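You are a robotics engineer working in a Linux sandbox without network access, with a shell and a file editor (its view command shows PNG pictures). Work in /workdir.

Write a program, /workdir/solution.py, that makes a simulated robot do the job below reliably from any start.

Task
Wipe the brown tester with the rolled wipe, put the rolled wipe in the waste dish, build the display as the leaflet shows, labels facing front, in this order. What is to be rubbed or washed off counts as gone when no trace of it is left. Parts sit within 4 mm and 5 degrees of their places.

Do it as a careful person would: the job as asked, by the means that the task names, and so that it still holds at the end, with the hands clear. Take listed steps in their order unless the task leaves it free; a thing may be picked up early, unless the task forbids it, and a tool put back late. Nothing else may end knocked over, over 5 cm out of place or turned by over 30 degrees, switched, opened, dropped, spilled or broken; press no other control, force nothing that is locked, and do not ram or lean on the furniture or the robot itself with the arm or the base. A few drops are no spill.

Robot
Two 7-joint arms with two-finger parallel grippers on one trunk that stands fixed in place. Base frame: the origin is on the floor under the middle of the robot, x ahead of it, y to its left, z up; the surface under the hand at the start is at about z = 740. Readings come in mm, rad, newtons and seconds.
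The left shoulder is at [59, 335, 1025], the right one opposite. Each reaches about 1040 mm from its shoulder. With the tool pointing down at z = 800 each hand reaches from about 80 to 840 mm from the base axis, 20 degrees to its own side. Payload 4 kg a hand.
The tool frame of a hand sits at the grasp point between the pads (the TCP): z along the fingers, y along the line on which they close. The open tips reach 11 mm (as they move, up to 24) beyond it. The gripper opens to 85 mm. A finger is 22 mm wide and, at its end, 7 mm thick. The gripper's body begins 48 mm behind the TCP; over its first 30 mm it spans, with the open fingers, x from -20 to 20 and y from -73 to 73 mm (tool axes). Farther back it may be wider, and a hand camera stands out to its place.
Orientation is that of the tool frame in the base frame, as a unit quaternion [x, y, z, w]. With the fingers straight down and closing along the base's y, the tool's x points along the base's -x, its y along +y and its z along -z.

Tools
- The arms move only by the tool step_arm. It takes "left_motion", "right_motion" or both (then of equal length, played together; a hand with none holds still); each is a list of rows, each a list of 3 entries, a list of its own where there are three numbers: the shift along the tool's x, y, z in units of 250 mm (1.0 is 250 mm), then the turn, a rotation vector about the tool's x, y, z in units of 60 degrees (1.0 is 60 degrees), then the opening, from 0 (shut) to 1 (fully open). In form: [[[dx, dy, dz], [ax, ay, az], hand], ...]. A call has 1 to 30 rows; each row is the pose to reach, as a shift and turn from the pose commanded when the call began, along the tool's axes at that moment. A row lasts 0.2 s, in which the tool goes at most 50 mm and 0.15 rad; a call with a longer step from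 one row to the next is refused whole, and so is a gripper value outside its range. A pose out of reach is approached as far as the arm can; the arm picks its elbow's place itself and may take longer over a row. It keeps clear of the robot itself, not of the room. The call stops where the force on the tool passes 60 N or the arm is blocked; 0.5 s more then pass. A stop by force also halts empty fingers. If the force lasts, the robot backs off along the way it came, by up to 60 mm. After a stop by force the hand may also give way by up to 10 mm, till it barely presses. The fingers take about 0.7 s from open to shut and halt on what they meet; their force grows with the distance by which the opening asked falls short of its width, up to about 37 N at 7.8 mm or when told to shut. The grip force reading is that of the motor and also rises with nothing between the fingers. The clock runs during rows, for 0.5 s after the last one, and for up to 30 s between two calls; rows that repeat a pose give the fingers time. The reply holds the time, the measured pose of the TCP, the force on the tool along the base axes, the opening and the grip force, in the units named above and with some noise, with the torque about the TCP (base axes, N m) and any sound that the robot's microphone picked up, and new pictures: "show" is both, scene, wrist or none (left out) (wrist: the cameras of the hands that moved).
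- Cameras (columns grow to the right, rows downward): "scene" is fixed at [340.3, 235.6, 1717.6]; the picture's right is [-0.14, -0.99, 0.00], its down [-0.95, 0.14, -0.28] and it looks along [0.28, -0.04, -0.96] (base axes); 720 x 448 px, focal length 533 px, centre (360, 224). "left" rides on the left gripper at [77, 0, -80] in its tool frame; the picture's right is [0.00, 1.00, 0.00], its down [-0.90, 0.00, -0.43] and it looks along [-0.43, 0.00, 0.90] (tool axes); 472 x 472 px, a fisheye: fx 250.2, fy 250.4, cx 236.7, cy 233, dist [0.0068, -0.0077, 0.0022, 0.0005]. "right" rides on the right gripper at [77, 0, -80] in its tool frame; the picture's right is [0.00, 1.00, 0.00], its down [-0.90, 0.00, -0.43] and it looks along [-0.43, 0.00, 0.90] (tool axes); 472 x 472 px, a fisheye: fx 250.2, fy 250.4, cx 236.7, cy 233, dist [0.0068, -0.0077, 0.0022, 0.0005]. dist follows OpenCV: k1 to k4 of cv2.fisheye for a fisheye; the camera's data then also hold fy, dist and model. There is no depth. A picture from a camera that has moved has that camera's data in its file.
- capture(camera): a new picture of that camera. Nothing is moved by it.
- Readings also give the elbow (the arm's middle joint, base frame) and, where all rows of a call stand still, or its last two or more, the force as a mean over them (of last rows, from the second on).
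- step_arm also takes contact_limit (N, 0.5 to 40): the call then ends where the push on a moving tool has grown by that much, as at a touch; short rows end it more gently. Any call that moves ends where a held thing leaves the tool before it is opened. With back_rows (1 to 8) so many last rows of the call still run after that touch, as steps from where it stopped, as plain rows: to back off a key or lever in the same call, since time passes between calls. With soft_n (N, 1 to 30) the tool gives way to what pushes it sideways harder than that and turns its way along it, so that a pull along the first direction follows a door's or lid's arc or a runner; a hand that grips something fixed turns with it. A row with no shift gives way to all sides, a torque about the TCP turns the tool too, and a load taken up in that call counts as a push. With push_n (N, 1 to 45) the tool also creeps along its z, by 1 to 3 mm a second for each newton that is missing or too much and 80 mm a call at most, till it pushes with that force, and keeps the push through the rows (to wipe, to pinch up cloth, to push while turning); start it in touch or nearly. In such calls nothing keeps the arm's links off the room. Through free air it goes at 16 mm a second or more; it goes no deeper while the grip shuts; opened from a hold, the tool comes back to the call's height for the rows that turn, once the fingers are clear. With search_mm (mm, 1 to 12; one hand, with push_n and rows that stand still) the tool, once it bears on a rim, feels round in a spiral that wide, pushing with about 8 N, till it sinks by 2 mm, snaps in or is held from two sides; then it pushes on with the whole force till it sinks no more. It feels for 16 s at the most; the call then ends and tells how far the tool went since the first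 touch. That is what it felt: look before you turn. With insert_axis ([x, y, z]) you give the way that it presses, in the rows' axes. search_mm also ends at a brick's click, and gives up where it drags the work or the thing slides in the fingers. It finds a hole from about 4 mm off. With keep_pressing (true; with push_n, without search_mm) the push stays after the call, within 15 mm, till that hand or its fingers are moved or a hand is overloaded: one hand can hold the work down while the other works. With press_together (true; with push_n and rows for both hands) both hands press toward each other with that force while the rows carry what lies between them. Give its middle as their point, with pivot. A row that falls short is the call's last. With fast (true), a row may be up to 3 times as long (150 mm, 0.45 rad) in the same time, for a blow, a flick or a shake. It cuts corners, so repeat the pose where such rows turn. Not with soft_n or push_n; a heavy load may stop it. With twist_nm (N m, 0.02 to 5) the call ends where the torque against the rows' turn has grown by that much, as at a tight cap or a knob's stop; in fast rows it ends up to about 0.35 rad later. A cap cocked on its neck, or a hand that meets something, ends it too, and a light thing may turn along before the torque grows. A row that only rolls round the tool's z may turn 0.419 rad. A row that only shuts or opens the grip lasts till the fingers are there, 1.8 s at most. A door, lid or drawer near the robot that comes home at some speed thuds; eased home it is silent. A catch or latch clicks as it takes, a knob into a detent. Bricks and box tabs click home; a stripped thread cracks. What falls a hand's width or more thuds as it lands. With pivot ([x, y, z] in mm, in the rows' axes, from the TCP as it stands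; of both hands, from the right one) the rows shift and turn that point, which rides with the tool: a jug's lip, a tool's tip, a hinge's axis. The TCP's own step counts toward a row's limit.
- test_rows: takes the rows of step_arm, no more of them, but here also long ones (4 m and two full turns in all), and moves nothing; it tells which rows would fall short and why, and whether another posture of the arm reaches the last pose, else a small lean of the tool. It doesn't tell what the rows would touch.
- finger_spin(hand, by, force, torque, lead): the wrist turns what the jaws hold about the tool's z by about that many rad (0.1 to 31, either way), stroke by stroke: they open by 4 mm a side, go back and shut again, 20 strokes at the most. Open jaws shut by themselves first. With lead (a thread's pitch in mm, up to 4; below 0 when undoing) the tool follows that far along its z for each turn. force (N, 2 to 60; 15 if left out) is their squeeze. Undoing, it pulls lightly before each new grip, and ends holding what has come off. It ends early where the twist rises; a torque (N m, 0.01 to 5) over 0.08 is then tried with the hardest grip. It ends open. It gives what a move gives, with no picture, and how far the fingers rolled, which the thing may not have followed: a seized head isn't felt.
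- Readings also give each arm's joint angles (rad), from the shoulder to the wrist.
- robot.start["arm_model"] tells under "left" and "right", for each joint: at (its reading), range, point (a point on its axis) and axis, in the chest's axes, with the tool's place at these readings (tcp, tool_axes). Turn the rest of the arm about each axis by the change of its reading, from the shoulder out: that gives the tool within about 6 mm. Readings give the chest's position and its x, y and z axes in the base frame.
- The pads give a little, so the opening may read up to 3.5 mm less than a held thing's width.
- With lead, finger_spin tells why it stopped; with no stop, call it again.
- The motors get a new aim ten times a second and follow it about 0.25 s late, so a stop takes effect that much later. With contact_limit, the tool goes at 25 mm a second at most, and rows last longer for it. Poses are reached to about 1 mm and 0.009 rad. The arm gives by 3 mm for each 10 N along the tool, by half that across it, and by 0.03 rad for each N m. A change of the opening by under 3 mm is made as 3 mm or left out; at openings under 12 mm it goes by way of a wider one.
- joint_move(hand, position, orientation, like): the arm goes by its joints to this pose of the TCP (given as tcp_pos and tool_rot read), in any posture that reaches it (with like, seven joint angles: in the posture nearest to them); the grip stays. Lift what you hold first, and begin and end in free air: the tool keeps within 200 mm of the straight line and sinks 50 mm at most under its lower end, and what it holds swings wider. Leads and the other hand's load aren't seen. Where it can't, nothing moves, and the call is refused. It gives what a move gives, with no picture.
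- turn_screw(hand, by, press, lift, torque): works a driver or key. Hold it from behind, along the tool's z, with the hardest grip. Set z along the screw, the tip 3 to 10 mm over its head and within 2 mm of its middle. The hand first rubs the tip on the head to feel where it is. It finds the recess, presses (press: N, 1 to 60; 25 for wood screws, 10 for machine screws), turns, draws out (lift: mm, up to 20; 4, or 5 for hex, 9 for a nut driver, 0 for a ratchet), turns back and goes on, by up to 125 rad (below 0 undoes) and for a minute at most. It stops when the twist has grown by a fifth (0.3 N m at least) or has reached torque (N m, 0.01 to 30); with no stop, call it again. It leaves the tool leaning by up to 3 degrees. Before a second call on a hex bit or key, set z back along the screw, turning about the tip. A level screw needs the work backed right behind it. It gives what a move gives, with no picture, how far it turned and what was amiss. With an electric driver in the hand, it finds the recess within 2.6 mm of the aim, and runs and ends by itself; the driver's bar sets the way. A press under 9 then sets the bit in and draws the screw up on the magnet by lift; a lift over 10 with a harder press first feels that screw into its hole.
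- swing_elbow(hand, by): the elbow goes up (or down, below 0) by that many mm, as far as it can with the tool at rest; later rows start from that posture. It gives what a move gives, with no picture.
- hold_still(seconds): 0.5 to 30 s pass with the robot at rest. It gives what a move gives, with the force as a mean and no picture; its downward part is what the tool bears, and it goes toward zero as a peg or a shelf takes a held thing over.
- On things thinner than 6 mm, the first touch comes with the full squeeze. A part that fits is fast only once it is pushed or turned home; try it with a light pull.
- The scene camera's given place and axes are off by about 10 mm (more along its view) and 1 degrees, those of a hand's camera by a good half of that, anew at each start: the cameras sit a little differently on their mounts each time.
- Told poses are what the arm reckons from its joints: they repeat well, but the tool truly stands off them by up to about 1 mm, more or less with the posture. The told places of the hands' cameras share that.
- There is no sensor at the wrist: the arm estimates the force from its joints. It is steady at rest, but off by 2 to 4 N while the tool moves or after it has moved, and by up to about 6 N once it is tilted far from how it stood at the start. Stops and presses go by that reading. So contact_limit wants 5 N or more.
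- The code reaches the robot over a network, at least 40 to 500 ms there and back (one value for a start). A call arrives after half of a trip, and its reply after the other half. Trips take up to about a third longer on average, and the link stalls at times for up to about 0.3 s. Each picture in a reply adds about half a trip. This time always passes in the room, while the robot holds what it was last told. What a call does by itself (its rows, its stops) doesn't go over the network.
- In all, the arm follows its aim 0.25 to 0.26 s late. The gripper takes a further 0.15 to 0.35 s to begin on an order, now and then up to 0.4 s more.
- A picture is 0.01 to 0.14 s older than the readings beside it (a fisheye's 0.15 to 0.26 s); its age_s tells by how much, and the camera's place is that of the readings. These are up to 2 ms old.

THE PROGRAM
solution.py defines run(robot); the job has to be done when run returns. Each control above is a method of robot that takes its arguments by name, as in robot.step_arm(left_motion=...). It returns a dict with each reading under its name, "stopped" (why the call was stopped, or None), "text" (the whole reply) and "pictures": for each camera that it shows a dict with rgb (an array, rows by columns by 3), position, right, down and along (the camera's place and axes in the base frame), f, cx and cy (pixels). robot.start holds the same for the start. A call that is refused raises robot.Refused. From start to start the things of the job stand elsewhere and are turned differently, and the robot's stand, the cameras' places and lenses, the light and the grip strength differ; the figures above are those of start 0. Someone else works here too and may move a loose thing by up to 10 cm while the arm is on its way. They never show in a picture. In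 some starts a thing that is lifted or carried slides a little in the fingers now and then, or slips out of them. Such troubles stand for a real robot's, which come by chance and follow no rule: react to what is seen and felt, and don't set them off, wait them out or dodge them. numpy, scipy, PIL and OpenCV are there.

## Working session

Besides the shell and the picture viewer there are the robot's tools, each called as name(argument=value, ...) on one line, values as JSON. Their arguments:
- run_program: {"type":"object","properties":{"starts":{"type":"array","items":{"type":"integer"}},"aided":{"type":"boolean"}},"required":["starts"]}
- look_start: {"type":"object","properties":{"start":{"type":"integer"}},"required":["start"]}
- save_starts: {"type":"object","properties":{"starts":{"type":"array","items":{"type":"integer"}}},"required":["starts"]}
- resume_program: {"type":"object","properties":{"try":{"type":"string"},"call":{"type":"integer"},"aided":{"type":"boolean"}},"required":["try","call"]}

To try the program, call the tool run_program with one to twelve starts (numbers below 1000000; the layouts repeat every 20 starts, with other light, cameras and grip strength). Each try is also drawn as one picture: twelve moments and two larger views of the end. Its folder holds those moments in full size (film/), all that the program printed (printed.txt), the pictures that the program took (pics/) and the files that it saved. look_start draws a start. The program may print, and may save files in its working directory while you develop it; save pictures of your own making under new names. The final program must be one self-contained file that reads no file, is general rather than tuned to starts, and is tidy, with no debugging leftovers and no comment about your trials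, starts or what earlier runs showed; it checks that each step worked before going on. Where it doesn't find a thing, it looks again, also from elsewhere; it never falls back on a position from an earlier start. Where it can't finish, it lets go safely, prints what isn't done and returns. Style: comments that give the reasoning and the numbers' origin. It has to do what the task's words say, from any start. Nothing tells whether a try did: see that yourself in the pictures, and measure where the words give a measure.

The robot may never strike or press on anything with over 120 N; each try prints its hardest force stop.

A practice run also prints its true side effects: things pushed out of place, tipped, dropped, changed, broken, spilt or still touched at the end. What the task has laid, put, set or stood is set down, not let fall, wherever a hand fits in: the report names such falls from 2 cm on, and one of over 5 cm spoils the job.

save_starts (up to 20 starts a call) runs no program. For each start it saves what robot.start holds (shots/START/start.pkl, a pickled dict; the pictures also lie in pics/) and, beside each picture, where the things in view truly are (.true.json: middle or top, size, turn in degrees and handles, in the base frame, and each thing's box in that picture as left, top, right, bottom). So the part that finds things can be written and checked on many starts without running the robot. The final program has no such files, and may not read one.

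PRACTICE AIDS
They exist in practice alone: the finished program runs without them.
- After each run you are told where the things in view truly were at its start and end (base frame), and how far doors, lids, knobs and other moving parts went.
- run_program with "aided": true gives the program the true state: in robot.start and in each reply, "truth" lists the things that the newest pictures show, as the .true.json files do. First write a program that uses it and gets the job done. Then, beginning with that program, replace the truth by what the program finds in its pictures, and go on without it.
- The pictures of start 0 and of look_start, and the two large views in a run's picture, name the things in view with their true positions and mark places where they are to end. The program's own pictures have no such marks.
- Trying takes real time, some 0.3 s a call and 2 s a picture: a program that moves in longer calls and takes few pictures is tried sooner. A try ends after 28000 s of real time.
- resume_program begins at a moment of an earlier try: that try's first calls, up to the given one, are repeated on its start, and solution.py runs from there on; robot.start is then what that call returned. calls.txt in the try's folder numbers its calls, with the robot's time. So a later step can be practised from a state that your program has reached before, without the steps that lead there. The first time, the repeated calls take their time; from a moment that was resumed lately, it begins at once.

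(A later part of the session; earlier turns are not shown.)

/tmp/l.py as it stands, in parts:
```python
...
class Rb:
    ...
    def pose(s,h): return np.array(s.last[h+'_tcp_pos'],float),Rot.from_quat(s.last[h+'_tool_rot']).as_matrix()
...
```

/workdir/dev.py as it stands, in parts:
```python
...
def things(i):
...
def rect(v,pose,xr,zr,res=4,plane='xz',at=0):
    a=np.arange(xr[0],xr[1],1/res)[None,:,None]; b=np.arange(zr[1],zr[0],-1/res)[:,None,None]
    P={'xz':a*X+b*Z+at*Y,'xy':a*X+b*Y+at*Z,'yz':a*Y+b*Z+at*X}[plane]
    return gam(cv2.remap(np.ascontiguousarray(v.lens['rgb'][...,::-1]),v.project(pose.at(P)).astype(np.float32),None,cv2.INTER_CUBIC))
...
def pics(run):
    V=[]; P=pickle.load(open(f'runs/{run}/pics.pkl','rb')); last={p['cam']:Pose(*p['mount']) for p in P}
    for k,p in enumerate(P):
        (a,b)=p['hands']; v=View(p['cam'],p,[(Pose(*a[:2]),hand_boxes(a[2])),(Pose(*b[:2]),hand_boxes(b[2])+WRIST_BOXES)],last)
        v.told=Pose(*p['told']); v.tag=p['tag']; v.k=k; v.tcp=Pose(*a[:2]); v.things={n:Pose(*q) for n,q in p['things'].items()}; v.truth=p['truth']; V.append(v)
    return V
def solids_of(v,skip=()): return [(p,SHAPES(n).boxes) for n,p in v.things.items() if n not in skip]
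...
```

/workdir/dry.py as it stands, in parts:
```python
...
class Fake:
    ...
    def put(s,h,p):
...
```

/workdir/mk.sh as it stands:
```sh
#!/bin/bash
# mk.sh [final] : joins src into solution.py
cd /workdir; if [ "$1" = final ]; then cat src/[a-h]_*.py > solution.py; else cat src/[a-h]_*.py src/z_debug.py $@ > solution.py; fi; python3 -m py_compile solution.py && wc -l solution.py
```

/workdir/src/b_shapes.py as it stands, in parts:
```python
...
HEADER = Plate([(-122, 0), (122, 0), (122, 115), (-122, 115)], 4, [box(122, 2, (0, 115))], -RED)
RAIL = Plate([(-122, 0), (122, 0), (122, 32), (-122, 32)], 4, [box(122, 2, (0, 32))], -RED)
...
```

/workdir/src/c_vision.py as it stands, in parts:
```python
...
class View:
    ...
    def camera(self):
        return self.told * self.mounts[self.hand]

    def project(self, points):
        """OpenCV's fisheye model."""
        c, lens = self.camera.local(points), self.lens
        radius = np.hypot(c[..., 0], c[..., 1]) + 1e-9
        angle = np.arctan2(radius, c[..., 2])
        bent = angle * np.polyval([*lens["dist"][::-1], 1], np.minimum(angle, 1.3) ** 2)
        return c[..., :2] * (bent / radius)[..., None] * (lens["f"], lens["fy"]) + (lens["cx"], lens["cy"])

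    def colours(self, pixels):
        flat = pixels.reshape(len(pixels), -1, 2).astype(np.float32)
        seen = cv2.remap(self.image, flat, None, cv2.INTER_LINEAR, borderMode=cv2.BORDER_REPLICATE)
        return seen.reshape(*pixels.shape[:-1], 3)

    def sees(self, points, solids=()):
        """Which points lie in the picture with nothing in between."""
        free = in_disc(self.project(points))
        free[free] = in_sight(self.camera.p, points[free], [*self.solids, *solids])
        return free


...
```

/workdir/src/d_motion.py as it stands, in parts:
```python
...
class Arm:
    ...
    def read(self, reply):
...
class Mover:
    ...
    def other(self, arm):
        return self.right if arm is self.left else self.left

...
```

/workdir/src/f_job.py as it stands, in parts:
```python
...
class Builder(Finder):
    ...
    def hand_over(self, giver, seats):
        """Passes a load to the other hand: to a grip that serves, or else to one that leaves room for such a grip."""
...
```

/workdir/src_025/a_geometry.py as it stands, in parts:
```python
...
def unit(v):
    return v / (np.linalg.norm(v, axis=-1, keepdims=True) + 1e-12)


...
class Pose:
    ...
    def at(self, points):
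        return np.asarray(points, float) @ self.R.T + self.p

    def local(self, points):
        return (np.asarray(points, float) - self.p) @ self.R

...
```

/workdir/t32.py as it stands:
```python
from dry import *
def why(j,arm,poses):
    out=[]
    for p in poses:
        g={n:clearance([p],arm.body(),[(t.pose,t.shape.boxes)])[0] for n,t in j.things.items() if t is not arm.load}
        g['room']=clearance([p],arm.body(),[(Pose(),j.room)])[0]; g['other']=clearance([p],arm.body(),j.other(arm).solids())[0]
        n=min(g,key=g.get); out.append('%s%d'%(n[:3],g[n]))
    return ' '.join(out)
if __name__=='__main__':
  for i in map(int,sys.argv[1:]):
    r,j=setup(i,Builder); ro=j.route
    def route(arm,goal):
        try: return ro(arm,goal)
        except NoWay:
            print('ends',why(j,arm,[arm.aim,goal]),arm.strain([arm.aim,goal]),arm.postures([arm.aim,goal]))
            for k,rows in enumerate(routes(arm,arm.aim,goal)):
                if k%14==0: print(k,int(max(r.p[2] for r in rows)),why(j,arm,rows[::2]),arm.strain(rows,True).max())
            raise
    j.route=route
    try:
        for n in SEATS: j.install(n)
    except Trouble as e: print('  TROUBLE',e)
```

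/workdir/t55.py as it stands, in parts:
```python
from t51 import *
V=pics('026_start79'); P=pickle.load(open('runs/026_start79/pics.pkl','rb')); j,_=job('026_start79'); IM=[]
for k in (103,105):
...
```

```bash
cd /workdir; cat src/g_wipe.py src/h_run.py src/z_debug.py src/y_*.txt
```

```text
# ---------------------------------------------------------------------------
# Wiping. The right hand holds the brown tester, the left one the wipe.
# ---------------------------------------------------------------------------

# The tool in the axes of the spot that it rubs (z into the surface). It leans by 30 degrees,
# so that the corner of the fingertips, which the wipe covers, follows the tester's curves.
RUBBING = Pose(-turn(Y, 30) @ FINGERTIP, turn(Y, 30))
# For the lid the tester is held across its middle, nearly level so that the camera is clear of
# the left hand. For the sides it is held by its rounded top.
LID_GRIPS = [Grip(68 * Z, tool_axes(yaw, 78), SHORT.width(72, yaw), 20) for yaw in (90, 270)]
CAP_GRIPS = [Grip(104 * Z, tool_axes(yaw, 0), 53.5, 20, wobble=1.5) for yaw in (90, 270)]
SPINS = (-90, 0, 90, 180)  # narrow and wide sides in turn, within the last joint's range


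def blueness(colours):
    return np.median(np.log(colours[..., 2] / colours[..., 0]))


class Station:
    """A place on the strip of table to wipe at. The left hand works from the side of `bearing`."""

    def __init__(self, y, bearing):
        self.upright = standing(STRIP_X - 3, y, TABLE, bearing - 90)
        self.seats = [Seat(self.upright * standing(0, 0, 0, yaw)) for yaw in (0, 180)]
        # Leaning by 50 degrees toward the right hand, the tester offers its side to the left one.
        self.lean = self.upright.R @ turn(X, 50) @ turn(Z, -12)
        self.inward = self.lean @ turn(X, 90)
        self.waiting = self.on_lid(self.upright, -70) + 170 * Y
        self.watching = Pose(self.upright.p + 13 * Z, self.inward) * Pose((-100, 55, -90))

    @staticmethod
    def on_lid(tester, depth, across=0):
        """The left tool, leaning toward its own side, with its fingertips `depth` under the lid's top."""
        return Pose(tester.at((across, 0, SHORT.height - depth)), turn(Z, -90) @ DOWN) * RUBBING

    def holder(self, spin, hold):
        """The right tool, spun about its axis, such that the edge of the tester's foot rests on the table.

        Pressed on, the tester would swing between the fingers; the table stops that.
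        """
        R = self.lean @ turn(Z, spin + 90) @ DOWN
        foot = self.upright.p - (SHORT.skin @ (R @ hold.R)[2]).min() * Z
        return Pose(foot - R @ hold.p, R)

    def on_side(self, tester, z, depth):
        """The left tool, with its fingertips `depth` under the tester's skin at height z."""
        inward = self.inward[:, 2]
        radius = (SHORT.surface(max(z, 4), np.arange(0, 360, 5)) @ (inward @ tester.R)).max()
        return Pose(tester.at((0, 0, z)) + (depth - radius) * inward, self.inward) * RUBBING


class Wiper(Builder):
    """Wipes the brown tester's lid and its four sides, and throws the wipe away."""

    station = None

    def station_cost(self, station):
        """Both arms work most easily near y = 120; what counts more is room for the hands and the tester."""
        hold = CAP_GRIPS[0].pose.inverse()
        holders = [station.holder(spin, hold) for spin in range(0, 360, 45)]
        rubbers = [station.on_side(holders[0] * hold, z, 0) for z in (0, 95)]
        solids = self.solids(skip=[self.things["brown"], self.left.load])
        gaps = [clearance(poses, body, solids) for poses, body in (
            ([station.upright * LID_GRIPS[0].pose, *holders], [(Pose(), hand_boxes(70) + WRIST_BOXES)]),
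            ([station.waiting, station.watching, *rubbers], [(Pose(), hand_boxes(4) + WRIST_BOXES)]),
            ([station.upright], [(Pose(), SHORT.boxes)]))]
        return abs(station.upright.p[1] - 120) / 50 + (np.maximum(1 - np.concatenate(gaps) / 25, 0) ** 2).sum() * 4

    def stand_at_station(self):
        """Brings the brown tester to a station unless it stands at one."""
        brown = self.things["brown"]
        if self.station and not self.holder(brown):
            if any((np.abs(seat.pose.offset(brown.pose)) < (6, 6, 3, 0.1, 0.1, 0.15)).all() for seat in self.station.seats):
                return
        middle = self.things["base"].pose.p[1]
        self.station = min((Station(middle + shift, bearing) for shift in range(-100, 101, 20) for bearing in (52, 45, 59)),
                           key=self.station_cost)
        if not brown.has_fallen and not self.holder(brown):
            self.settle_label(brown)
        self.carry(brown, self.station.seats)

    def take_wipe(self):
        wipe, grips = self.things["wipe"], grips_for(WIPE)
        if not self.left.load:
            costs = self.pick_costs(self.left, wipe, grips)
            if np.isinf(costs.min()):
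                raise Trouble("the left hand can't get at the wipe")
            self.pick(self.left, wipe, grips[costs.argmin()], 60)
            self.left.hold = grips[0].pose.inverse()  # it is limp, and hangs alike from every pinch

    def hover(self, grips):
        """Brings the right hand over the tester, for that grip which has the camera toward the left hand."""
        brown = self.things["brown"]
        grip = max(grips, key=lambda grip: (brown.pose * grip.pose).R[:, 0] @ self.station.upright.R[:, 1])
        tool, self.right.opening = brown.pose * grip.pose + 60 * Z, grip.opening
        self.lean_into(self.right, tool, tool.p)
        return grip

    def hold_tester(self, grips):
        """With the wipe in the left hand, the right one takes hold of the tester at its station."""
        self.stand_at_station()
        self.take_wipe()
        self.travel(self.left, self.station.waiting)
        self.grasp(self.right, self.things["brown"], self.hover(grips))

    def touch(self, tool_at):
        """The depth at which the wipe bears on the tester; `tool_at` gives the left tool for a depth."""
        for _ in range(2):
            self.move(self.left, tool_at(-10), 15)
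            touched = self.move(self.left, tool_at(12), 2, contact_limit=7)
            depth = (self.left.pose.at(FINGERTIP) - tool_at(0).at(FINGERTIP)) @ (tool_at(1).p - tool_at(0).p)
            if touched and depth > -6:
                return depth
        raise Trouble("the wipe doesn't meet the tester where it should")

    def rub_lid(self, press):
        """Strokes across the lid, `press` mm deeper than the first touch."""
        left, brown = self.left, self.things["brown"]
        self.hold_tester(LID_GRIPS)
        above = Station.on_lid(brown.pose, -50)
        self.move(left, above)
        depth = self.touch(lambda depth: Station.on_lid(brown.pose, depth)) + press
        # The arm lags by a row, so each end of a stroke is given twice.
        strokes = [Station.on_lid(brown.pose, depth, across) for across in (20, 20, -20, -20) * 6 + (0,)]
        self.play({left: strokes + chain([strokes[-1], above, self.station.waiting])})
        self.release(self.right)

    def lid_is_clean(self):
        """Dust is matt. The highlights of a clean lid are 15 % brighter than the rest, those of a dusty one 7 %."""
        brown = self.things["brown"]
        self.hover(CAP_GRIPS)
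        view = self.snap(self.right)
        if not self.refit(brown, [view]):
            raise Moved(brown)
        points = level_grid(20, 11, SHORT.height - 1)
        points = points[np.linalg.norm(points[..., :2] / (20, 11), axis=-1) < 1]
        brightness = view.colours(view.project(brown.pose.at(points))).mean(-1)
        return np.percentile(brightness, 98) > 1.11 * np.median(brightness)

    def wipe_lid(self):
        for press in (0.5, 1.5):
            self.rub_lid(press)
            if self.lid_is_clean():
                return
        self.doubts.append("dust may be left on the brown tester's lid")

    def watch(self, spin):
        """The colours of the side that is up, by height (mm) and angle.

        The picture of a narrow side also tells how the tester sits in the fingers.
        """
        view = self.snap(self.left)
        pose = self.gauge(self.right, [view])
        if spin % 180:
            self.right.hold = self.right.pose.inverse() * pose
        middle = 90 * round(azimuth(pose.local(view.camera.p)) / 90)
        points = SHORT.surface(np.arange(100)[:, None], middle + np.arange(-30, 31, 3))
        return view.colours(view.project(pose.at(points))) + 1

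    def side_is_clean(self, spin, white):
        """Dust turns the brown grey. In blueness, clean skin is 0.58 or more under the label's white, dusty 0.46."""
        colours = self.watch(spin)
        label = 4 + np.diff(np.median(colours[4:19, :, 1], 1)).argmax()  # the height at which the label begins
        bands = ((8, 22), (30, 48), (56, 72), (82, 88)) if spin % 180 else ((label - 3, label - 1), (81, 87))
        return all(blueness(colours[low:high]) < white - 0.54 for low, high in bands)

    def rub_side(self, spin, press):
        """Strokes along one side, `press` mm deeper than the first touch."""
        left, right, station = self.left, self.right, self.station
        if spin % 180 == 0:  # between the table and the wipe the tester swings back into line with the fingers
            right.hold = right.hold.turned(turn(Y, np.degrees(np.arcsin(right.hold.R[0, 2]))), PINCH)
        holder = station.holder(spin, right.hold)
        tester = holder * right.hold
        self.play({right: straight(right.aim, holder, 8), left: straight(left.aim, station.on_side(tester, 30, -35))})
        depth = self.touch(lambda depth: station.on_side(tester, 30, depth)) + press
        top = 86 if spin % 180 else 95  # the right hand's fingers cover the narrow sides from z = 96 on
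        self.play({left: [station.on_side(tester, z, depth) for z in (0, 0, 32, 64, top, top, 64, 32) * 6]})
        if spin % 180:
            # Under the fingers there is no room for a stroke, so the tester is rolled under the wipe.
            holders = [holder * Pose(R=turn(Z, angle)) + 2 * Z for angle in (0, 0) + (15, 30, 10, -10, -30, -15, 0) * 5]
            rubbers = [station.on_side(pose * right.hold, top, depth) for pose in holders]
            self.play({right: holders, left: [station.on_side(tester, 64, depth), *rubbers[1:]]})
        self.play({left: chain([left.aim, station.on_side(tester, 60, -35), station.watching])})
        self.lift(right, 20)

    def roll_to(self, spin, now):
        """Rolls the lifted tester from one spin to another; a row that only rolls may turn by 24 degrees."""
        angles = np.linspace(0, now - spin, abs(now - spin) // 22 + 2)
        self.play({self.right: [self.right.aim * Pose(R=turn(Z, angle)) for angle in angles[1:]]})

    def wipe_sides(self):
        left, right = self.arms
        self.hold_tester(CAP_GRIPS)
        self.lift(right, 30)
        tool = self.station.holder(0, right.hold) + 25 * Z
        self.lean_into(right, tool, (tool * right.hold).p)
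        self.travel(left, self.station.watching)
        white = blueness(self.watch(0)[20:32])  # the label's plain lower part
        for before, spin in zip((0, *SPINS), SPINS):
            self.roll_to(spin, before)
            if spin % 180:
                self.watch(spin)
            for press in (1.5, 2.5, 3.5):
                self.rub_side(spin, press)
                if self.side_is_clean(spin, white):
                    break
            else:
                self.doubts.append("dust may be left on a side of the brown tester")
        self.roll_to(0, SPINS[-1])
        self.move(right, self.station.holder(0, right.hold))

    def dish_is_filled(self, bearing):
        """The wipe's creases show: the log brightness changes by 0.028 a mm or more, on the bare floor by 0.015."""
        dish = self.things["dish"]
        view = self.look(self.left, dish, dish.pose.at(DISH.edges[0]), bearing, 70, 230)
        brightness = np.log(view.colours(view.project(dish.pose.at(level_grid(60, 20, 8)))).mean(-1) + 10)
        return np.hypot(*np.gradient(cv2.GaussianBlur(brightness, (0, 0), 1.5))).mean() > 0.021

    def discard_wipe(self):
        left, dish, wipe = self.left, self.things["dish"], self.things["wipe"]
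        self.take_wipe()
        if not self.refit(dish, [self.look(left, dish, dish.pose.at(DISH.edges[0]), 180, 65, 300)]):
            raise Moved(dish)
        seat, grips = Seat(dish.pose + 5 * Z, hover=(0, 0, 80)), grips_for(WIPE)
        grip = grips[self.grip_costs(left, dish, seat, grips).argmin()]
        self.travel(left, seat.pose * grip.backed(80))
        self.move(left, seat.pose * grip.pose, 20)
        left.hold, wipe.pose = grip.pose.inverse(), seat.pose
        self.release(left, 18)  # opened any wider, the fingers would wedge in the dish
        with contextlib.suppress(NoWay):
            if self.dish_is_filled(180) or self.dish_is_filled(120):
                return
        if self.relocate(wipe, self.look_around(left, wipe, dish.pose.p), 200, [wipe]):
            raise Trouble("the wipe fell beside the dish")
        self.doubts.append("the wipe was not seen in the dish")

    def put_aside(self):
        """The clean tester waits on the tray, with its label to the front."""
        brown, front = self.things["brown"], self.things["base"].pose.yaw
        if self.right.load:
            self.park(self.left)
            self.lift(self.right, 25)
            self.carry(brown, [min(self.stops(brown), key=lambda stop: abs(wrap(stop.pose.yaw - front)) / 60
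                                   + 2 * (stop.pose.p[2] == TABLE)
                                   + self.grip_costs(self.right, brown, stop, [self.right.grip])[0])])


def run(robot):
    job = Wiper(robot)
    steps = [("find the things", job.survey), ("wipe the brown tester's lid", job.wipe_lid),
             ("wipe the brown tester's sides", job.wipe_sides), ("put the wipe in the waste dish", job.discard_wipe),
             ("set the brown tester aside", job.put_aside),
             *((f"set the {name} in the display", job.install, name) for name in SEATS),
             ("check the display", job.review)]
    for done, (_, *step) in enumerate(steps):
        try:
            job.insist(*step)
        except Trouble as trouble:
            print(f"Stopped: {trouble}. Not done: {'; '.join(words for words, *_ in steps[done:])}.")
            break
    job.let_go()
    for doubt in job.doubts:
        print(f"Not confirmed: {doubt}.")


# ---- development only ----
import pickle, sys, traceback
_LOG, _PICS, _S = open("log.txt", "w"), [], {"t": 0, "n": 0, "truth": {}, "job": None, "snd": set()}
np.set_printoptions(precision=1, suppress=True, linewidth=200)
def _log(*a): print("%6.1f #%d" % (_S["t"], _S["n"]), *a, file=_LOG, flush=True)
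def _stack(): return [f.name for f in traceback.extract_stack()[:-2] if "solution" in f.filename and not f.name.startswith("_") and f.name != "run"]
def _pp(p): return "(%.1f %.1f %.1f y%.1f t%.1f)" % (*p.p, p.yaw, p.tilt)
def _d(a, b): return a.offset(b) * np.array([1, 1, 1, 57.3, 57.3, 57.3])
_call0 = Mover.call
def _call(self, control, **k):
    _S["job"] = self; _S["n"] += 1
    try: r = _call0(self, control, **k)
    except Dropped as e:
        _log("DROPPED", e.thing.name, "/".join(_stack()[-4:]), [a.pose.p for a in self.arms]); raise
    except self.robot.Refused as e:
        _S["n"] -= 1; _log("REFUSED", control, e); raise
    _S["t"] = r["time"]
    odd = [l for l in r["text"].split("\n") if not l.startswith(("time", "left_", "right_", "chest", "left joints", "right joints", "picture", "truth")) and l.strip()]
    if "show" not in k:
        hs = [a for a in self.arms if f"{a.name}_motion" in k or k.get("hand") == a.name]
        _log(" ", "/".join(_stack()[-3:-1]), control if control != "step_arm" else "", {q: v for q, v in k.items() if "motion" not in q and control == "step_arm"} or "",
             *["%s%d %s o%.1f F%s q%s" % (a.name[0].upper(), len(k.get(f"{a.name}_motion", [])), a.pose.p, a.gap, a.force, a.joints) for a in hs], " | ".join(o[:260] for o in odd))
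    tr = r.get("truth"); tr = tr.get("things", []) if isinstance(tr, dict) else tr or []
    _S["last_truth"] = tr
    for t in tr:
        if "centre" in t and "lid" not in t["name"] and "board" not in t["name"] and "cheek" not in t["name"]:
            old = _S["truth"].get(t["name"]); _S["truth"][t["name"]] = t
            if old and np.linalg.norm(np.subtract(old["centre"], t["centre"])) > 2.5 or old and abs(wrap(old.get("yaw", 0) - t.get("yaw", 0))) > 4:
                _log("    TRUTH", t["name"], old["centre"], old.get("yaw"), "->", t["centre"], t.get("yaw"), "tilt", t.get("tilt"))
    return r
Mover.call = _call
_snap0 = Finder.snap
def _snap(self, arm):
    v = _snap0(self, arm); st = _stack()
    _PICS.append(dict(v.lens, cam=arm.name, tag="/".join(st), t=_S["t"], n=_S["n"], told=(v.told.p, v.told.R), mount=(self.mounts[arm.name].p, self.mounts[arm.name].R),
                      hands=[(a.pose.p, a.pose.R, float(a.gap)) for a in (arm, self.other(arm))], things={n: (t.pose.p, t.pose.R) for n, t in self.things.items()}, truth=_S["last_truth"]))
    v.k = len(_PICS) - 1; _log("  pic", v.k, arm.name); return v
Finder.snap = _snap
_fit0 = Fit.__init__
def _fit(self, shape, guess, views, *a, **k):
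    _fit0(self, shape, guess, views, *a, **k); st = _stack()
    if st[-1] not in ("calibrate", "<listcomp>", "<genexpr>", "seek") and st[-1] != "gauge" and (st[-1] != "confirmed" or self.support > .36):
        nm = [n for n, v in globals().items() if v is shape]
        _log("  FIT", "/".join(st[-2:]), nm[0] if nm else "?", [v.k for v in views], "sup %.2f n %d" % (self.support, self.count), _pp(self.pose), "d", _d(guess, self.pose))
Fit.__init__ = _fit
def _sup(s, a, v, r):
    f = Fit.__new__(Fit); _fit0(f, a.load.shape, r, v, (.1,) * 6, s.solids(skip=[a.load]), (1,)); return f.support
def _trace(cls, name, show):
    f = getattr(cls, name)
    def _g(self, *a, **k):
        try: r = f(self, *a, **k)
        except Exception as e:
            _log("EXC in", name, type(e).__name__, e); raise
        s = show(self, r, *a, **k)
        if s: _log(name.upper(), s)
        return r
    setattr(cls, name, _g)
_trace(Finder, "survey", lambda s, r: "bias %s " % s.right.bias + " ".join(n + _pp(t.pose) for n, t in s.things.items()))
_trace(Finder, "seek", lambda s, r, *a, **k: " ".join(_pp(t.pose) for t in r) or "nothing")
_trace(Finder, "find_again", lambda s, r, t: t.name + _pp(t.pose))
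_trace(Finder, "read_label", lambda s, r, t, v: "%s %.2f yaw %.0f" % (t.name, t.facing, t.pose.yaw))
_trace(Builder, "plan", lambda s, r, t, g, *a, **k: "%s %s tilt %.0f width %.0f -> %s" % (t.name, r[0].name, 180 - r[1].pose.tilt, r[1].width, _pp(r[2].pose)))
_trace(Builder, "gauge", lambda s, r, a, v: _PICS[v[0].k].update(fit=(r.p, r.R)) or "%s pic %d sup %.2f slide %s" % (a.load.name, v[0].k, _sup(s, a, v, r), _d(a.grip.pose, r.inverse() * a.pose)))
_trace(Builder, "is_seated", lambda s, r, t, *_: "INSPECT %s %s off %s" % (t.name, r, _d(s.things["base"].pose * SEATS[t.name].pose, t.pose)))
_trace(Builder, "install", lambda s, r, n, *a: n + " done")
_trace(Wiper, "touch", lambda s, r, *a: "depth %.1f" % r)
for _n in ("lid_is_clean", "side_is_clean", "dish_is_filled"): _trace(Wiper, _n, lambda s, r, *a: "CHECK %s" % r)
_trace(Finder, "relocate", lambda s, r, t, v, reach, *a: "%s %s %s %s" % (t.name, reach, r, _pp(t.pose)))
_trace(Wiper, "stand_at_station", lambda s, r: _pp(s.station.upright))
for _n in ("wipe_lid", "wipe_sides", "discard_wipe", "put_aside", "review", "recover"): _trace(Wiper, _n, lambda *a, **k: "done")
_run0 = run
def run(robot):
    try: _run0(robot)
    except Exception:
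        traceback.print_exc(file=_LOG); print(traceback.format_exc()[-90:])
    finally:
        _log("END"); pickle.dump(_PICS, open("pics.pkl", "wb"))

_travel0, _DROPS = Mover.travel, {}
def _travel(self, arm, goal):
    if not _DROPS:
        g = np.random.default_rng(int(abs(self.robot.start["left_tcp_pos"][1]) * 10))
        _DROPS.update({n: g.uniform(.1, .75) for n in g.permutation(list(POCKETS))[:3]}, done=0)
    if arm.load and _DROPS.get(arm.load.name) and "place" in _stack() and arm.joints[5] > 0:
        rows = self.route(arm, goal) + [goal]; k = int(len(rows) * _DROPS.pop(arm.load.name)) + 1
        m = arm.motion([arm.aim.offset(r) for r in rows[:k + 2][:30]])
        for r in list(m.values())[0][k - 1:]: r[2] = (arm.grip.width + 5) / 85
        _log("INJECT", arm.load.name, rows[k].p); load, arm.load = arm.load, None
        self.call("step_arm", **m); arm.aim = arm.pose; arm.load = load
        self.set_opening(arm, 0)
    _travel0(self, arm, goal)
Mover.travel = _travel
def _fake_take(self):
    a = self.left
    if not a.load:
        wipe, grips = self.things["wipe"], grips_for(WIPE); g = grips[self.grip_costs(a, wipe, Seat(wipe.pose), grips).argmin()]
        self.park(self.right); a.opening = g.opening; self.travel(a, a.within_reach(wipe.pose * g.pose + 60 * Z)); self.refit(wipe, [self.snap(a)])
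        self.move(a, wipe.pose * g.pose, 20); self.refit(wipe, [self.snap(a)]); self.lift(a, 60); self.set_opening(a, 0)
        a.load, a.grip, a.hold = wipe, g, grips[0].pose.inverse(); g.width = -9
Wiper.take_wipe = _fake_take
def _true(f): return lambda *a: f(*a) or True
for _n in ("lid_is_clean", "side_is_clean", "dish_is_filled"): setattr(Wiper, _n, _true(getattr(Wiper, _n)))

Builder.install = lambda s, n: None
Builder.review = lambda s: None

Wiper.wipe_lid = Wiper.wipe_sides = Wiper.discard_wipe = lambda s: None
```

```bash
cd /workdir; cat t58.py; echo ------; cat t57.py; echo -----; cat t51.py; echo ----; cat dry.py
```

```text
from t57 import *
BINS=12
def edge_distances(view,solids_shapes):
    logs=np.log(view.image+20); gx,gy=(cv2.Sobel(logs,cv2.CV_32F,*d) for d in((1,0),(0,1)))
    k=(gx**2+gy**2).argmax(-1)[...,None]; gx,gy=(np.take_along_axis(g,k,-1)[...,0] for g in(gx,gy))
    edges=cv2.Canny(np.int16(gx*1000),np.int16(gy*1000),150,300,L2gradient=True)
    for sh,pose in solids_shapes:
        P,T,_=sh.outline(pose.local(view.camera.p)); ok=view.sees(pose.at(P),[(pose,sh.hiders)])
        for a,b in zip(view.project(pose.at(P-3*T)[ok]),view.project(pose.at(P+3*T)[ok])): cv2.line(edges,tuple(a.round().astype(int)),tuple(b.round().astype(int)),0,4)
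    ang=np.degrees(np.arctan2(gx,-gy))
    return np.stack([cv2.distanceTransform(np.uint8((edges==0)|(np.abs(wrap(ang-k*180/BINS,180))>13)),cv2.DIST_L2,3) for k in range(BINS)]),edges
def fallen_plate(shape,colour,views,centre,reach,known,N=80000,WC=1.,seed=0):
    mid=shape.face.mean(0); pts=shape.edges[0,::len(shape.edges[0])//30]-mid; tan=shape.edges[1,::len(shape.edges[0])//30]; face=shape.face[::len(shape.face)//14]-mid
    D=[edge_distances(v,known)[0] for v in views]; so=[(p,s.boxes) for s,p in known]
    G=[blank(v,cv2.GaussianBlur(np.minimum(likeness(v,colour),.5)*2-.3,(0,0),2),so) for v in views]
    rng=np.random.default_rng(seed); low,high=(centre[0]-reach,centre[1]-reach,TABLE),(centre[0]+reach,centre[1]+reach,TABLE+STEP)
    allp=np.vstack([pts,pts+4*tan,face]); n=len(pts)
    def rate(places,turns,blur):
        axes=turns.as_matrix().transpose(0,2,1); off=allp@axes; middles=places-off[...,2].min(1,keepdims=True)*Z; score=0
        for v,d,g in zip(views,D,G):
            px=v.project(middles[:,None]+off); c,r=np.clip(px.round().astype(int),0,471).transpose(2,0,1); step=px[:,n:2*n]-px[:,:n]; ok=in_disc(px)
            near=np.exp(-.5*(d/blur)**2); near-=near.mean(0)*.7+.1
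            k=np.round(azimuth(step)*BINS/180).astype(int)%BINS
            score=score+(near[k,r[:,:n],c[:,:n]]*ok[:,:n]*np.minimum(np.linalg.norm(step,axis=-1)/3,1)).mean(1)
            facing=np.abs((axes[:,1]*unit(v.camera.p-middles)).sum(1))
            score=score+WC*(g[r[:,2*n:],c[:,2*n:]]*ok[:,2*n:]).mean(1)*np.sqrt(facing)
        return score/len(views),middles,axes
    places,turns=rng.uniform(low,high,(N,3)),Rotation.from_quat(rng.normal(size=(N,4)))
    s=np.concatenate([rate(places[i:i+20000],turns[i:i+20000],7)[0] for i in range(0,N,20000)])
    for rnd in range(14):
        size=.85**rnd; keep=int(2000*.72**rnd); best=np.argsort(-s)[:keep]; m=10 if keep>400 else 30; idx=best.repeat(m)
        noise=rng.normal(size=(keep,m,6))*size*rng.uniform(0,1,(keep,m,1)); noise[:,0]=0; noise=noise.reshape(-1,6)
        places=np.clip(places[idx]+14*noise[:,:3],low,high); turns=turns[idx]*Rotation.from_rotvec(.25*noise[:,3:])
        s,middles,axes=rate(places,turns,2+5*size); w=s.reshape(keep,m).argmax(1)+np.arange(keep)*m
        places,turns,s,middles,axes=places[w],turns[w],s[w],middles[w],axes[w]
    o=np.argsort(-s); return [(Pose(middles[k],axes[k].T)*Pose(-mid),s[k]) for k in o]
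def test(run,name,**k):
    j,vs,col=case(run,name); th=j.things[name]; known=[(t.shape,t.pose) for t in j.things.values() if t is not th]; t0=time.time()
    c=fallen_plate(th.shape,col,vs,th.pose.p,130,known,**k); t1=time.time()-t0
    F=[(Fit(th.shape,p,vs,(6,6,6,6,6,6),j.solids(skip=[th])),s) for p,s in c]; F.sort(key=lambda f:-f[0].support)
    print(run[-2:],'%.0fs'%t1,' '.join('%.2f/%.2f(%d %d %d)'%(f.support,s,*f.pose.p) for f,s in F[:4]),'| top %.2f'%c[0][1],'n>.9best',sum(f.support>.9*F[0][0].support for f,_ in F))
    return np.hstack([draw(v,[(th.shape,F[0][0].pose)],scale=1.5,crop=150) for v in vs])
if __name__=='__main__':
  rows=[]
  for run,name in (('025_start61','first cheek'),('025_start66','second cheek')):
    for seed in (0,1): im=test(run,name,seed=seed)
    rows.append(im)
  cv2.imwrite('v/a.png',np.vstack(rows))
------
from t51 import *
def face_colour(j,thing,views):
    P=thing.pose.at(thing.shape.face); so=j.solids(skip=[thing])
    return np.median(np.concatenate([v.colours(v.project(P))[v.sees(P,so)] for v in views]),0)+1
def blank(view,image,solids):
    for pose,boxes in solids:
        for low,high in boxes:
            grid=np.stack(np.meshgrid(*np.linspace(low,high,5).T),-1).reshape(-1,3)
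            cv2.fillConvexPoly(image,cv2.convexHull(view.project(pose.at(grid)).astype(np.int32)),0)
    return image
def case(run,name):
    V=pics(run); ks=[v.k for v in V if 'look_around' in v.tag][:3]; j0,_=job(run,18)
    col=face_colour(j0,j0.things[name],V[9:18]); j,_=job(run,ks[0]); return j,[V[k] for k in ks],col
if __name__=='__main__':
  rows=[]
  for run,name in (('025_start61','first cheek'),('025_start66','second cheek')):
    j,vs,col=case(run,name); print(col); th=j.things[name]
    rows.append(np.hstack([(blank(v,likeness(v,col),j.solids(skip=[th]))*255).astype(np.uint8)[::-1,::-1] for v in vs]))
  cv2.imwrite('v/a.png',cv2.resize(np.vstack(rows),None,fx=.7,fy=.7))
-----
from dev import *
def job(run,k=-1):
    V=pics(run); v=V[k]; j=Wiper.__new__(Wiper); st=pickle.load(open('shots/1/start.pkl','rb')); j.left,j.right=j.arms=Arm('left',st),Arm('right',st); j.room=ROOM
    j.things={n:Thing(n,SHAPES(n),p,STANDING) for n,p in v.things.items()}; j.homes=[V[22].things[n].p for n in POCKETS]; return j,V
if __name__=='__main__':
  for run,name in (('025_start62','pink'),('025_start65','pink'),('025_start64','brown')):
    j,V=job(run); th=j.things[name]; print(run,th.pose.p,th.pose.R[:,2],th.pose.R[:,1],j.things['base'].pose.p)
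    G=grips_for(th.shape)[-8:]
    for a in j.arms: print(a.name,j.grip_costs(a,th,Seat(th.pose),G),a.strain([th.pose*g.pose for g in G]))
    for g in G:
        t=th.pose*g.pose
        if t.R[2,2]<0: print(t.R[:,2],{n:c for n,(p,b) in {**{n:(q.pose,q.shape.boxes) for n,q in j.things.items()},'room':(Pose(),ROOM)}.items() if n!=name and (c:=clearance([t],[(Pose(),hand_boxes(g.opening)+WRIST_BOXES)],[(p,b)])[0].round(1))<15})
----
# dry run of the planning on true layouts: no pictures, ideal arms
import sys
from dev import *
BYS={0:170,1:170,2:20,3:20,4:20,5:220,6:20,7:20,8:20,9:120,10:120,11:70,12:70,13:170,14:20,15:170,16:120,17:20,18:20,19:20}
class Fake:
    class Refused(Exception): pass
    def __init__(s,i):
        s.start=pickle.load(open(f'shots/{i}/start.pkl','rb')); s.st=dict(s.start); s.st['text']=''; s.width={'left':0,'right':0}; s.calls=0; s.caps=0; s.high=0; s.back=0; s.cloth=0; s.touch=None
    def put(s,h,p):
        s.st[h+'_tcp_pos']=p.p; s.st[h+'_tool_rot']=Rotation.from_matrix(p.R).as_quat()
        a=getattr(s.job,h); q=a.postures([p])[0]
        if abs(q[4])>2 and q[5]<1.6 and h=='right' and s.job.__class__.__mro__[1].__name__=='Wiper': q[4:]=wrap(q[4]+np.pi,2*np.pi),-q[5],wrap(q[6]+np.pi,2*np.pi); s.jump=True
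        if s.st[h+'_joint angles'][5]<.4: s.jump=True
        if abs(q[6]-s.st[h+'_joint angles'][6])>2.5 and s.st['time']>12 and not s.jump: print('  !! q7 wrap',h,p.p)
        if (np.abs(q)>JOINT_LIMITS).any() and not s.jump and s.st['time']>12: print('  !! limit',h,p.p,q)
        if a.stretch(p)>FULL_STRETCH+4: print('  !! reach',h,p.p,a.stretch(p))
        s.st[h+'_joint angles']=q; s.st[h+'_elbow']=a.shoulder+UPPER_ARM*a.links([p])[0][0][:,2]
        if a.load and isinstance(a.load.shape,Oval): f=(p*a.hold).p; s.high=max(s.high,f[2]-TABLE); s.back=max(s.back,560-f[0])
    def step_arm(s,**k):
        s.calls+=1; s.caps+='show' in k; s.st['stopped']=None; s.jump=False
        for h in('left','right'):
            m=k.get(h+'_motion')
            if not m: continue
            assert len(m)<=30
            p0=Pose(s.st[h+'_tcp_pos'],Rotation.from_quat(s.st[h+'_tool_rot']).as_matrix()); pp=p0
            for r in m:
                p=p0.nudged(np.r_[np.array(r[0])*250,np.array(r[1])*np.pi/3]); d=pp.offset(p); roll=np.abs(d[:5]).max()<1e-4
                if np.linalg.norm(d[:3])>50 or np.linalg.norm(d[3:])>(.419 if roll else .15): print('  !! ROW too long',h,d)
                pp=p; s.put(h,p)
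            if 0<k.get('contact_limit',0)<10: s.put(h,pp+8*unit(p0.p-pp.p)); s.st['stopped']='as was asked'
            s.st[h+'_opening']=max(m[-1][2]*85,s.width[h]); n=len(m)
        dt=n*.2+.7+2*('contact_limit' in k); s.st['time']+=dt; s.cloth+=dt*(getattr(s.job.left.load,'name','')=='wipe')
        return dict(s.st)
    def joint_move(s,hand,position,orientation,like):
        s.jump=True; s.st['stopped']=None
        s.put(hand,Pose(position,Rotation.from_quat(orientation).as_matrix())); s.st['time']+=5; return dict(s.st)
    def swing_elbow(s,hand,by): s.st["stopped"]=None; return dict(s.st)
    def hold_still(s,seconds): s.st['time']+=seconds; s.st['stopped']=None; return dict(s.st)
def setup(i,cls,verbose=True):
    class Dry(cls):
        def refit(s,thing,views,spread=None): return True
        def anchored(s,v): return v
        def read_label(s,thing,views): thing.facing+=1
        def grasp(s,arm,thing,grip):
            s.robot.width[arm.name]=grip.width-.5; super().grasp(arm,thing,grip)
        def release(s,arm,*a): s.robot.width[arm.name]=0; super().release(arm,*a)
        def watch(s,spin): return np.ones((100,21,3))
        def gauge(s,arm,views): return arm.load.pose
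        def lid_is_clean(s): super().lid_is_clean.__func__; s.hover(CAP_GRIPS); return True
        def side_is_clean(s,*a): return True
        def dish_is_filled(s,b): s.look(s.left,s.things["dish"],s.things["dish"].pose.at(DISH.edges[0]),b,70,230); return True
        def recover(s,t): print('  RECOVER',t); super().recover(t)
        def side_view(s,a,t):
            try: return super().side_view(a,t)
            except NoWay: s.log.append('(noview)'); raise
        def plan(s,thing,seats):
            a,g,d=super().plan(thing,seats); t=np.degrees(np.arccos(-g.pose.R[2,2]))
            s.log.append('%s:%s%d%s%s'%(thing.name[:3],a.name[0].upper(),round(t),'' if d in seats else '>stop','/%.1f'%(s.grip_costs(a,thing,Seat(thing.pose),[g])+s.grip_costs(a,thing,d,[g]))[0])); return a,g,d
        def place(s,a,seat):
            super().place(a,seat)
            if s.robot.high: s.log[-1]+='h%d'%s.robot.high; s.robot.high=0
    r=Fake(i); j=Dry(r); r.job=j; j.log=[]; T=things(i)
    H=T['header']; H=standing(*H.p,H.yaw)
    j.things['base']=Thing('base',BASE,standing(625,BYS[i],740,-90),STANDING)
    j.things['header']=Thing('header',HEADER,H*Pose((0,4.2,0),turn(X,3.4)),SLOTTED)
    for n,(sh,x,y) in BOARD.items(): j.things[n]=Thing(n,sh,H*Pose((x,y+3.5,0),turn(Z,CHEEK_YAW if sh is CHEEK else 0)),SLOTTED)
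    for n in POCKETS: j.things[n]=Thing(n,SHAPES(n),T[n],STANDING)
    j.things['wipe']=Thing('wipe',WIPE,T['wipe'],STANDING); j.homes=[T[n].p for n in POCKETS]
    j.room=[*ROOM, box((460, 900), 1000, (0, 900))]
    for a in j.arms:
        try: j.park(a)
        except NoWay as e: print('  start',e)
    j.sweep(j.right); j.sweep(j.left); j.room=ROOM
    return r,j
CHEEK_YAW=0
if __name__=='__main__':
  for i in map(int,sys.argv[1:]):
    t=time.time(); r,j=setup(i,Builder)
    try:
        for n in SEATS: j.install(n)
    except Trouble as e: print('  TROUBLE',e)
    print(i,' '.join(j.log),'| t %d calls %d pics %d cpu %d'%(r.st['time'],r.calls,r.caps,time.time()-t),j.doubts or '')
```

```bash
cd /workdir; cat dev.py dryw.py; cp -r src src_027pre; python3 - <<'E'
import re
s=open('dry.py').read()
s=s.replace("""            if 0<k.get('contact_limit',0)<10: s.put(h,pp+8*unit(p0.p-pp.p)); s.st['stopped']='as was asked'
""","""            a=getattr(s.job,h)
            if k.get('contact_limit',0)==7: s.put(h,pp+8*unit(p0.p-pp.p)); s.st['stopped']='as was asked'
            if k.get('contact_limit',0)==8 and (pp*a.hold).p[2]<s.floor: s.put(h,pp+(s.floor-(pp*a.hold).p[2])*Z); s.st['stopped']='as was asked'
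""")
s=s.replace("""            super().place(a,seat)
""","""            s.robot.floor=seat.pose.p[2]; super().place(a,seat)
""")
s=s.replace("""            s.log.append('%s:%s%d%s%s'%""","""            if d is None: s.log.append('%s:%s loose'%(thing.name[:3],a.name[0].upper())); return a,g,d
            s.log.append('%s:%s%d%s%s'%""")
s=s.replace("""        def place(s,a,seat):""","""        def hand_over(s,g,seats):
            super().hand_over(g,seats); s.log.append('HO>'+s.other(g).name[0].upper())
        def place(s,a,seat):""")
s=s.replace("s.touch=None","s.touch=None; s.floor=0")
open('dry.py','w').write(s)
E
./mk.sh final && timeout 500 python3 dry.py 0 2 5 9
```

```text
import sys,pickle,json,glob,time
src=''.join(open(f).read() for f in sorted(glob.glob('/workdir/src/[a-h]_*.py')))
exec(src)
from mos import mos
from geo import gam
np.set_printoptions(precision=2,suppress=True,linewidth=170)
def load(path,opening=85):
    mounts={'left':Pose(),'right':Pose()}; V=[]
    for p in pickle.load(open(path,'rb')):
        t=Pose(*p['tcp']); v=View(p['cam'],p,[(t,hand_boxes(p.get('opening',opening)))],mounts); v.tag=p['tag']; v.tcp=t; V.append(v)
    return V,mounts
def draw(v,items,scale=2,solids=(),crop=None):
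    im=cv2.resize(gam(np.ascontiguousarray(v.lens['rgb'][...,::-1])),None,fx=scale,fy=scale,interpolation=cv2.INTER_CUBIC); al=[]
    for sh,pose in items:
        P=pose.at(sh.outline(pose.local(v.camera.p))[0]); ok=v.sees(P,[*solids,(pose,sh.hiders)])
        for u,o in zip(v.project(P),ok):
            if o: cv2.circle(im,tuple(int(a) for a in ((u+.5)*scale-.5)*16),int(16*.8),(255,0,255) ,-1,cv2.LINE_AA,4); al.append(u)
    if crop:
        c=((np.min(al,0)+np.max(al,0))/2*scale).astype(int) if al else np.array([236*scale]*2); im=cv2.copyMakeBorder(im,crop,crop,crop,crop,0)[c[1]:c[1]+2*crop,c[0]:c[0]+2*crop]
    return np.ascontiguousarray(im[::-1,::-1])
import re
BY={1:120,2:20,3:20,4:20,5:220,6:20,7:20,8:20,9:120,10:120}
def refine_shape(build,P,free,groups,spread,windows=(4,3,2,1.5,1,1,1),verbose=True,reg=.05):
    # groups: list of [pose, views, solids]
    P=dict(P)
    for window in windows:
        sh=build(P); alt=[build({**P,k:P[k]+1e-3}) for k in free]; H=np.eye(len(free))*reg; g=np.zeros(len(free)); sup=[]
        for G in groups:
            f=Fit(sh,G[0],G[1],spread,G[2],windows=(window,window)); pose=f.pose; sup.append(f.support); G[3:]=[pose]
            if spread[0]>5: G[0]=pose
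            Js=[];Jp=[];o=[];c=[]
            for v in G[1]:
                eye=pose.local(v.camera.p); pts=sh.outline(eye)[0]; seen=v.sees(pose.at(pts),[*G[2],(pose,sh.hiders)])
                if not seen.any(): continue
                off,cr,sl=measure(sh,pose,v,G[2],window)
                D=[]
                for a in alt:
                    q=a.outline(eye)[0]; D.append((q-pts)[seen]/1e-3 if q.shape==pts.shape else 0*pts[seen])
                D=np.array(D); D[np.abs(D)>20]=0
                Js.append(np.einsum('kni,ni->nk',D,sl[:,:3])); Jp.append(sl); o.append(off); c.append(cr)
            if not o: continue
            Js,Jp,o,c=map(np.concatenate,(Js,Jp,o,c)); w=c/(1+(2*o/window)**2)/window**2
            A=Jp.T@(Jp*w[:,None])+np.diag(np.r_[spread[:3],np.radians(spread[3:])]**-2.); B=Jp.T@(Js*w[:,None])
            H+=Js.T@(Js*w[:,None])-B.T@np.linalg.solve(A,B); g+=Js.T@(w*o)
        d=np.linalg.solve(H,g)
        for k,x in zip(free,d): P[k]+=float(np.clip(x,-3,3))
        if verbose: print(window,'support %.3f'%np.mean(sup),'step %.2f'%np.abs(d).max())
    print({k:round(P[k],2) for k in free}); print('sd',np.sqrt(np.diag(np.linalg.inv(H))))
    return P
from tr import truth
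BY[1]=170
def calibrated(i,run='016'):
    V,M=load(f'runs/{run}_start{i}/pics.pkl'); f=f'v/mount{run}_{i}.pkl'
    import os
    if not os.path.exists(f):
        pickle.dump({h:(lambda m:(m[0].p,m[0].R,m[1].p))(calibrate([v for v in V if v.hand==h],standing(625,BY[i%20],740,-90))) for h in M},open(f,'wb'))
    for h,m in pickle.load(open(f,'rb')).items():
        M[h]=Pose(*m[:2])
        for v in V:
            if v.hand==h: v.told=v.told+(np.array([625,BY[i%20],740])-m[2])
    return V
def things(i):
    o={}
    for t in truth(i):
        if 'centre' not in t or 'lid' in t['name']: continue
        n=t['name'].split()[-1 if 'tester' not in t['name'] and 'header' not in t['name'] else 0]
        if n=='wipe':
            c=np.array(t['own_corners']); o[n]=standing(*t['centre'][:2],748,azimuth(c[1]+c[2]-c[0]-c[3])); continue
        if n in o: n+='2'
        o[n]=standing(*t['centre'][:2],t['foot_top_z'][0],t['yaw'])
    return o
def rect(v,pose,xr,zr,res=4,plane='xz',at=0):
    a=np.arange(xr[0],xr[1],1/res)[None,:,None]; b=np.arange(zr[1],zr[0],-1/res)[:,None,None]
    P={'xz':a*X+b*Z+at*Y,'xy':a*X+b*Y+at*Z,'yz':a*Y+b*Z+at*X}[plane]
    return gam(cv2.remap(np.ascontiguousarray(v.lens['rgb'][...,::-1]),v.project(pose.at(P)).astype(np.float32),None,cv2.INTER_CUBIC))
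from geo import grid
SHAPES=lambda n: {'base':BASE,'header':HEADER,'rail':RAIL,'dish':DISH,'wipe':WIPE}.get(n) or (CHEEK if 'cheek' in n else TALL if n in TINTS[TALL] else SHORT)
def pics(run):
    V=[]; P=pickle.load(open(f'runs/{run}/pics.pkl','rb')); last={p['cam']:Pose(*p['mount']) for p in P}
    for k,p in enumerate(P):
        (a,b)=p['hands']; v=View(p['cam'],p,[(Pose(*a[:2]),hand_boxes(a[2])),(Pose(*b[:2]),hand_boxes(b[2])+WRIST_BOXES)],last)
        v.told=Pose(*p['told']); v.tag=p['tag']; v.k=k; v.tcp=Pose(*a[:2]); v.things={n:Pose(*q) for n,q in p['things'].items()}; v.truth=p['truth']; V.append(v)
    return V
def solids_of(v,skip=()): return [(p,SHAPES(n).boxes) for n,p in v.things.items() if n not in skip]
def anchor(v):
    b=v.things['base']; f=Fit(BASE,b,[v],(2,2,1,.2,.2,.2),solids_of(v,['base'])); v.told=b*f.pose.inverse()*v.told; return f
def ruler(im,xr,zr,res,step=10):
    im=np.ascontiguousarray(im)
    for x in range(int(np.ceil(xr[0]/step))*step,int(xr[1]),step):
        u=int((x-xr[0])*res); cv2.line(im,(u,0),(u,6),(0,255,255),1); cv2.putText(im,str(x),(u-8,16),0,.33,(0,255,255),1)
        for z in range(int(np.ceil(zr[0]/step))*step,int(zr[1]),step): cv2.circle(im,(u,int((zr[1]-z)*res)),1,(255,0,255),-1)
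    for z in range(int(np.ceil(zr[0]/step))*step,int(zr[1]),step): cv2.putText(im,str(z),(0,int((zr[1]-z)*res)+3),0,.33,(0,255,255),1)
    return im
from dry import *
from t32 import why
for i in map(int,sys.argv[1:]):
    t=time.time(); r,j=setup(i,Wiper); ro=j.route
    def route(arm,goal):
        try: return ro(arm,goal)
        except NoWay:
            print('  noway',arm.name,[f.name for f in __import__('traceback').extract_stack()[-5:-1]],why(j,arm,[arm.aim,goal]),arm.strain([arm.aim,goal])); raise
    j.route=route; pk=j.pick
    def pick(arm,thing,g,*a):
        if thing.name=='wipe': j.log.append('%s%d/%.1f'%(thing.name[:2],180.5-g.pose.tilt,j.grip_costs(arm,thing,Seat(thing.pose),[g])[0]))
        pk(arm,thing,g,*a)
    j.pick=pick; pl=j.play; worst={}
    def play(paths,**k):
        st=[f.name for f in __import__('traceback').extract_stack()[-4:-1]]
        for arm,rows in paths.items():
            g=clearance(rows,[(Pose(),hand_boxes(arm.gap if arm.load else arm.opening)+WRIST_BOXES)],[(Pose(),ROOM)]+j.solids(skip=[j.things['brown'],j.things['wipe'],j.things['dish']])).min()
            if g<8: worst[arm.name[0]+':'+st[1]]=int(g)
        return pl(paths,**k)
    j.play=play
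    try:
        j.wipe_lid(); j.log.append('[y%d b%d c%.1f]'%(j.station.upright.p[1],j.station.upright.yaw+90.5,j.station_cost(j.station))); j.wipe_sides(); j.discard_wipe(); j.put_aside(); b=j.things['brown'].pose; j.log.append('z%d y%d'%(b.p[2],b.yaw))
    except Trouble as e: print('  TROUBLE',e)
    print(i,' '.join(j.log),'| t %d cloth %d cpu %d'%(r.st['time'],r.cloth,time.time()-t),worst)
1893 solution.py
0 fir:L0/1.2 sec:L0/0.2 hea:L12/0.8 rai:L0/1.8 pin:R0>stop/0.0h168 pin:L12/0.1h89 tea:L24/1.7h112 ora:R12/0.7h112 bro:L12/0.3h117 gre:R12/0.7h87 | t 654 calls 265 pics 81 cpu 6 
2 fir:L12/2.3 sec:L0/0.2 hea:L12/0.3 rai:L0/1.8 pin:R12/0.2h178 tea:R12/0.6h142 ora:R12/0.6h87 bro:R12/0.1h86 gre:R24/1.1h86 | t 598 calls 247 pics 75 cpu 5 
5 fir:L0/0.8 sec:L0/0.2 hea:L0/0.0 rai:L0/1.8 pin:L36/2.3h142 tea:L24/0.9h178 ora:L36/1.5h143 bro:L12/0.2h86 gre:L24/1.1h86 | t 613 calls 249 pics 75 cpu 5 
9 fir:L0/0.8 sec:L0/0.2 hea:L0/0.1 rai:L0/1.8 pin:R24/0.9h142 tea:R12/1.1h178 ora:R12/0.6h142 bro:L12/0.2h86 gre:R12/0.8h86 | t 580 calls 239 pics 75 cpu 5 
```

```bash
cd /workdir; cat > t59.py <<'E'
from t51 import *
rows=[]
for run in ('026_start75','026_start77','026_start79','025_start61'):
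    V=pics(run)
    for name,sh in (('header',HEADER),('rail',RAIL)):
        res={1:[], -1:[]}
        for v in V[18:]:
            if name not in v.things: continue
            p=v.things[name]; P=p.at(sh.face); eye=unit(p.local(v.camera.p)-sh.face.mean(0)); ok=v.sees(P,solids_of(v,[name]))
            if abs(eye[1])<.25 or ok.mean()<.4 or np.linalg.norm(v.camera.p-P.mean(0))>420: continue
            g=np.log(v.colours(v.project(P))[ok].mean(-1)+10); res[int(np.sign(eye[1]))].append((np.subtract(*np.percentile(g,(92,30))),v.k,abs(eye[1])))
        print(run,name,len(sh.face),'front',np.round([r[0] for r in res[-1]],2)[:14],'back',np.round([r[0] for r in res[1]],2)[:14])
        if run[-2:]=='75':
            for s in (-1,1):
                if res[s]:
                    v=V[max(res[s],key=lambda r:r[2])[1]]; rows.append(rect(v,v.things[name],(-130,130),(-5,sh.boxes[0][1][2]+5),res=2))
cv2.imwrite('v/a.png',np.vstack(rows))
E
python3 t59.py
```

```text
026_start75 header 247 front [0.28 0.38 0.53 0.41 0.41 0.37 0.29 0.27 0.36 0.44 0.47 0.29 0.33 0.63] back []
026_start75 rail 57 front [0.74 0.76 0.38 0.29 0.47 0.48 0.56 0.26 0.32 0.56 0.28 0.36 0.38 0.5 ] back [0.43 0.78 0.65 0.52 0.87 1.22 0.2  0.59 0.3  0.33 0.53]
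026_start77 header 247 front [0.48 0.57 0.28 0.35 0.36 0.34 0.41 0.28 0.27 0.53 0.64 0.62 0.71 0.39] back []
026_start77 rail 57 front [0.77 0.77 0.29 0.27 0.39 0.42 0.43 0.42 0.42 0.35 0.43 0.21 0.23 0.38] back [0.25 0.5  0.97 0.94 0.52 0.9  0.16 0.18 0.23 0.05 0.15 0.16]
026_start79 header 247 front [0.35 0.57 0.3  0.36 0.35 0.35 0.36 0.32 0.3  0.57 0.57 0.68 0.69 0.26] back [0.16 0.14 0.09]
026_start79 rail 57 front [0.86 1.1  0.3  0.61 0.23 0.28 0.39 0.41 0.42 0.37 0.41 0.37 0.32 0.22] back [0.26 0.53 0.93 0.86 0.47 0.82 0.34 0.14 0.1  0.13 0.17 0.11 0.31 0.21]
025_start61 header 247 front [0.4  0.44 0.37 0.34 0.49 0.38 0.48 0.36 0.36 0.49 0.48 0.44 0.36 0.34] back []
025_start61 rail 57 front [0.36 0.69 0.53 0.41 0.66 0.48 0.35 0.66 0.46 0.36 0.71 0.45] back [0.34 0.63]
```

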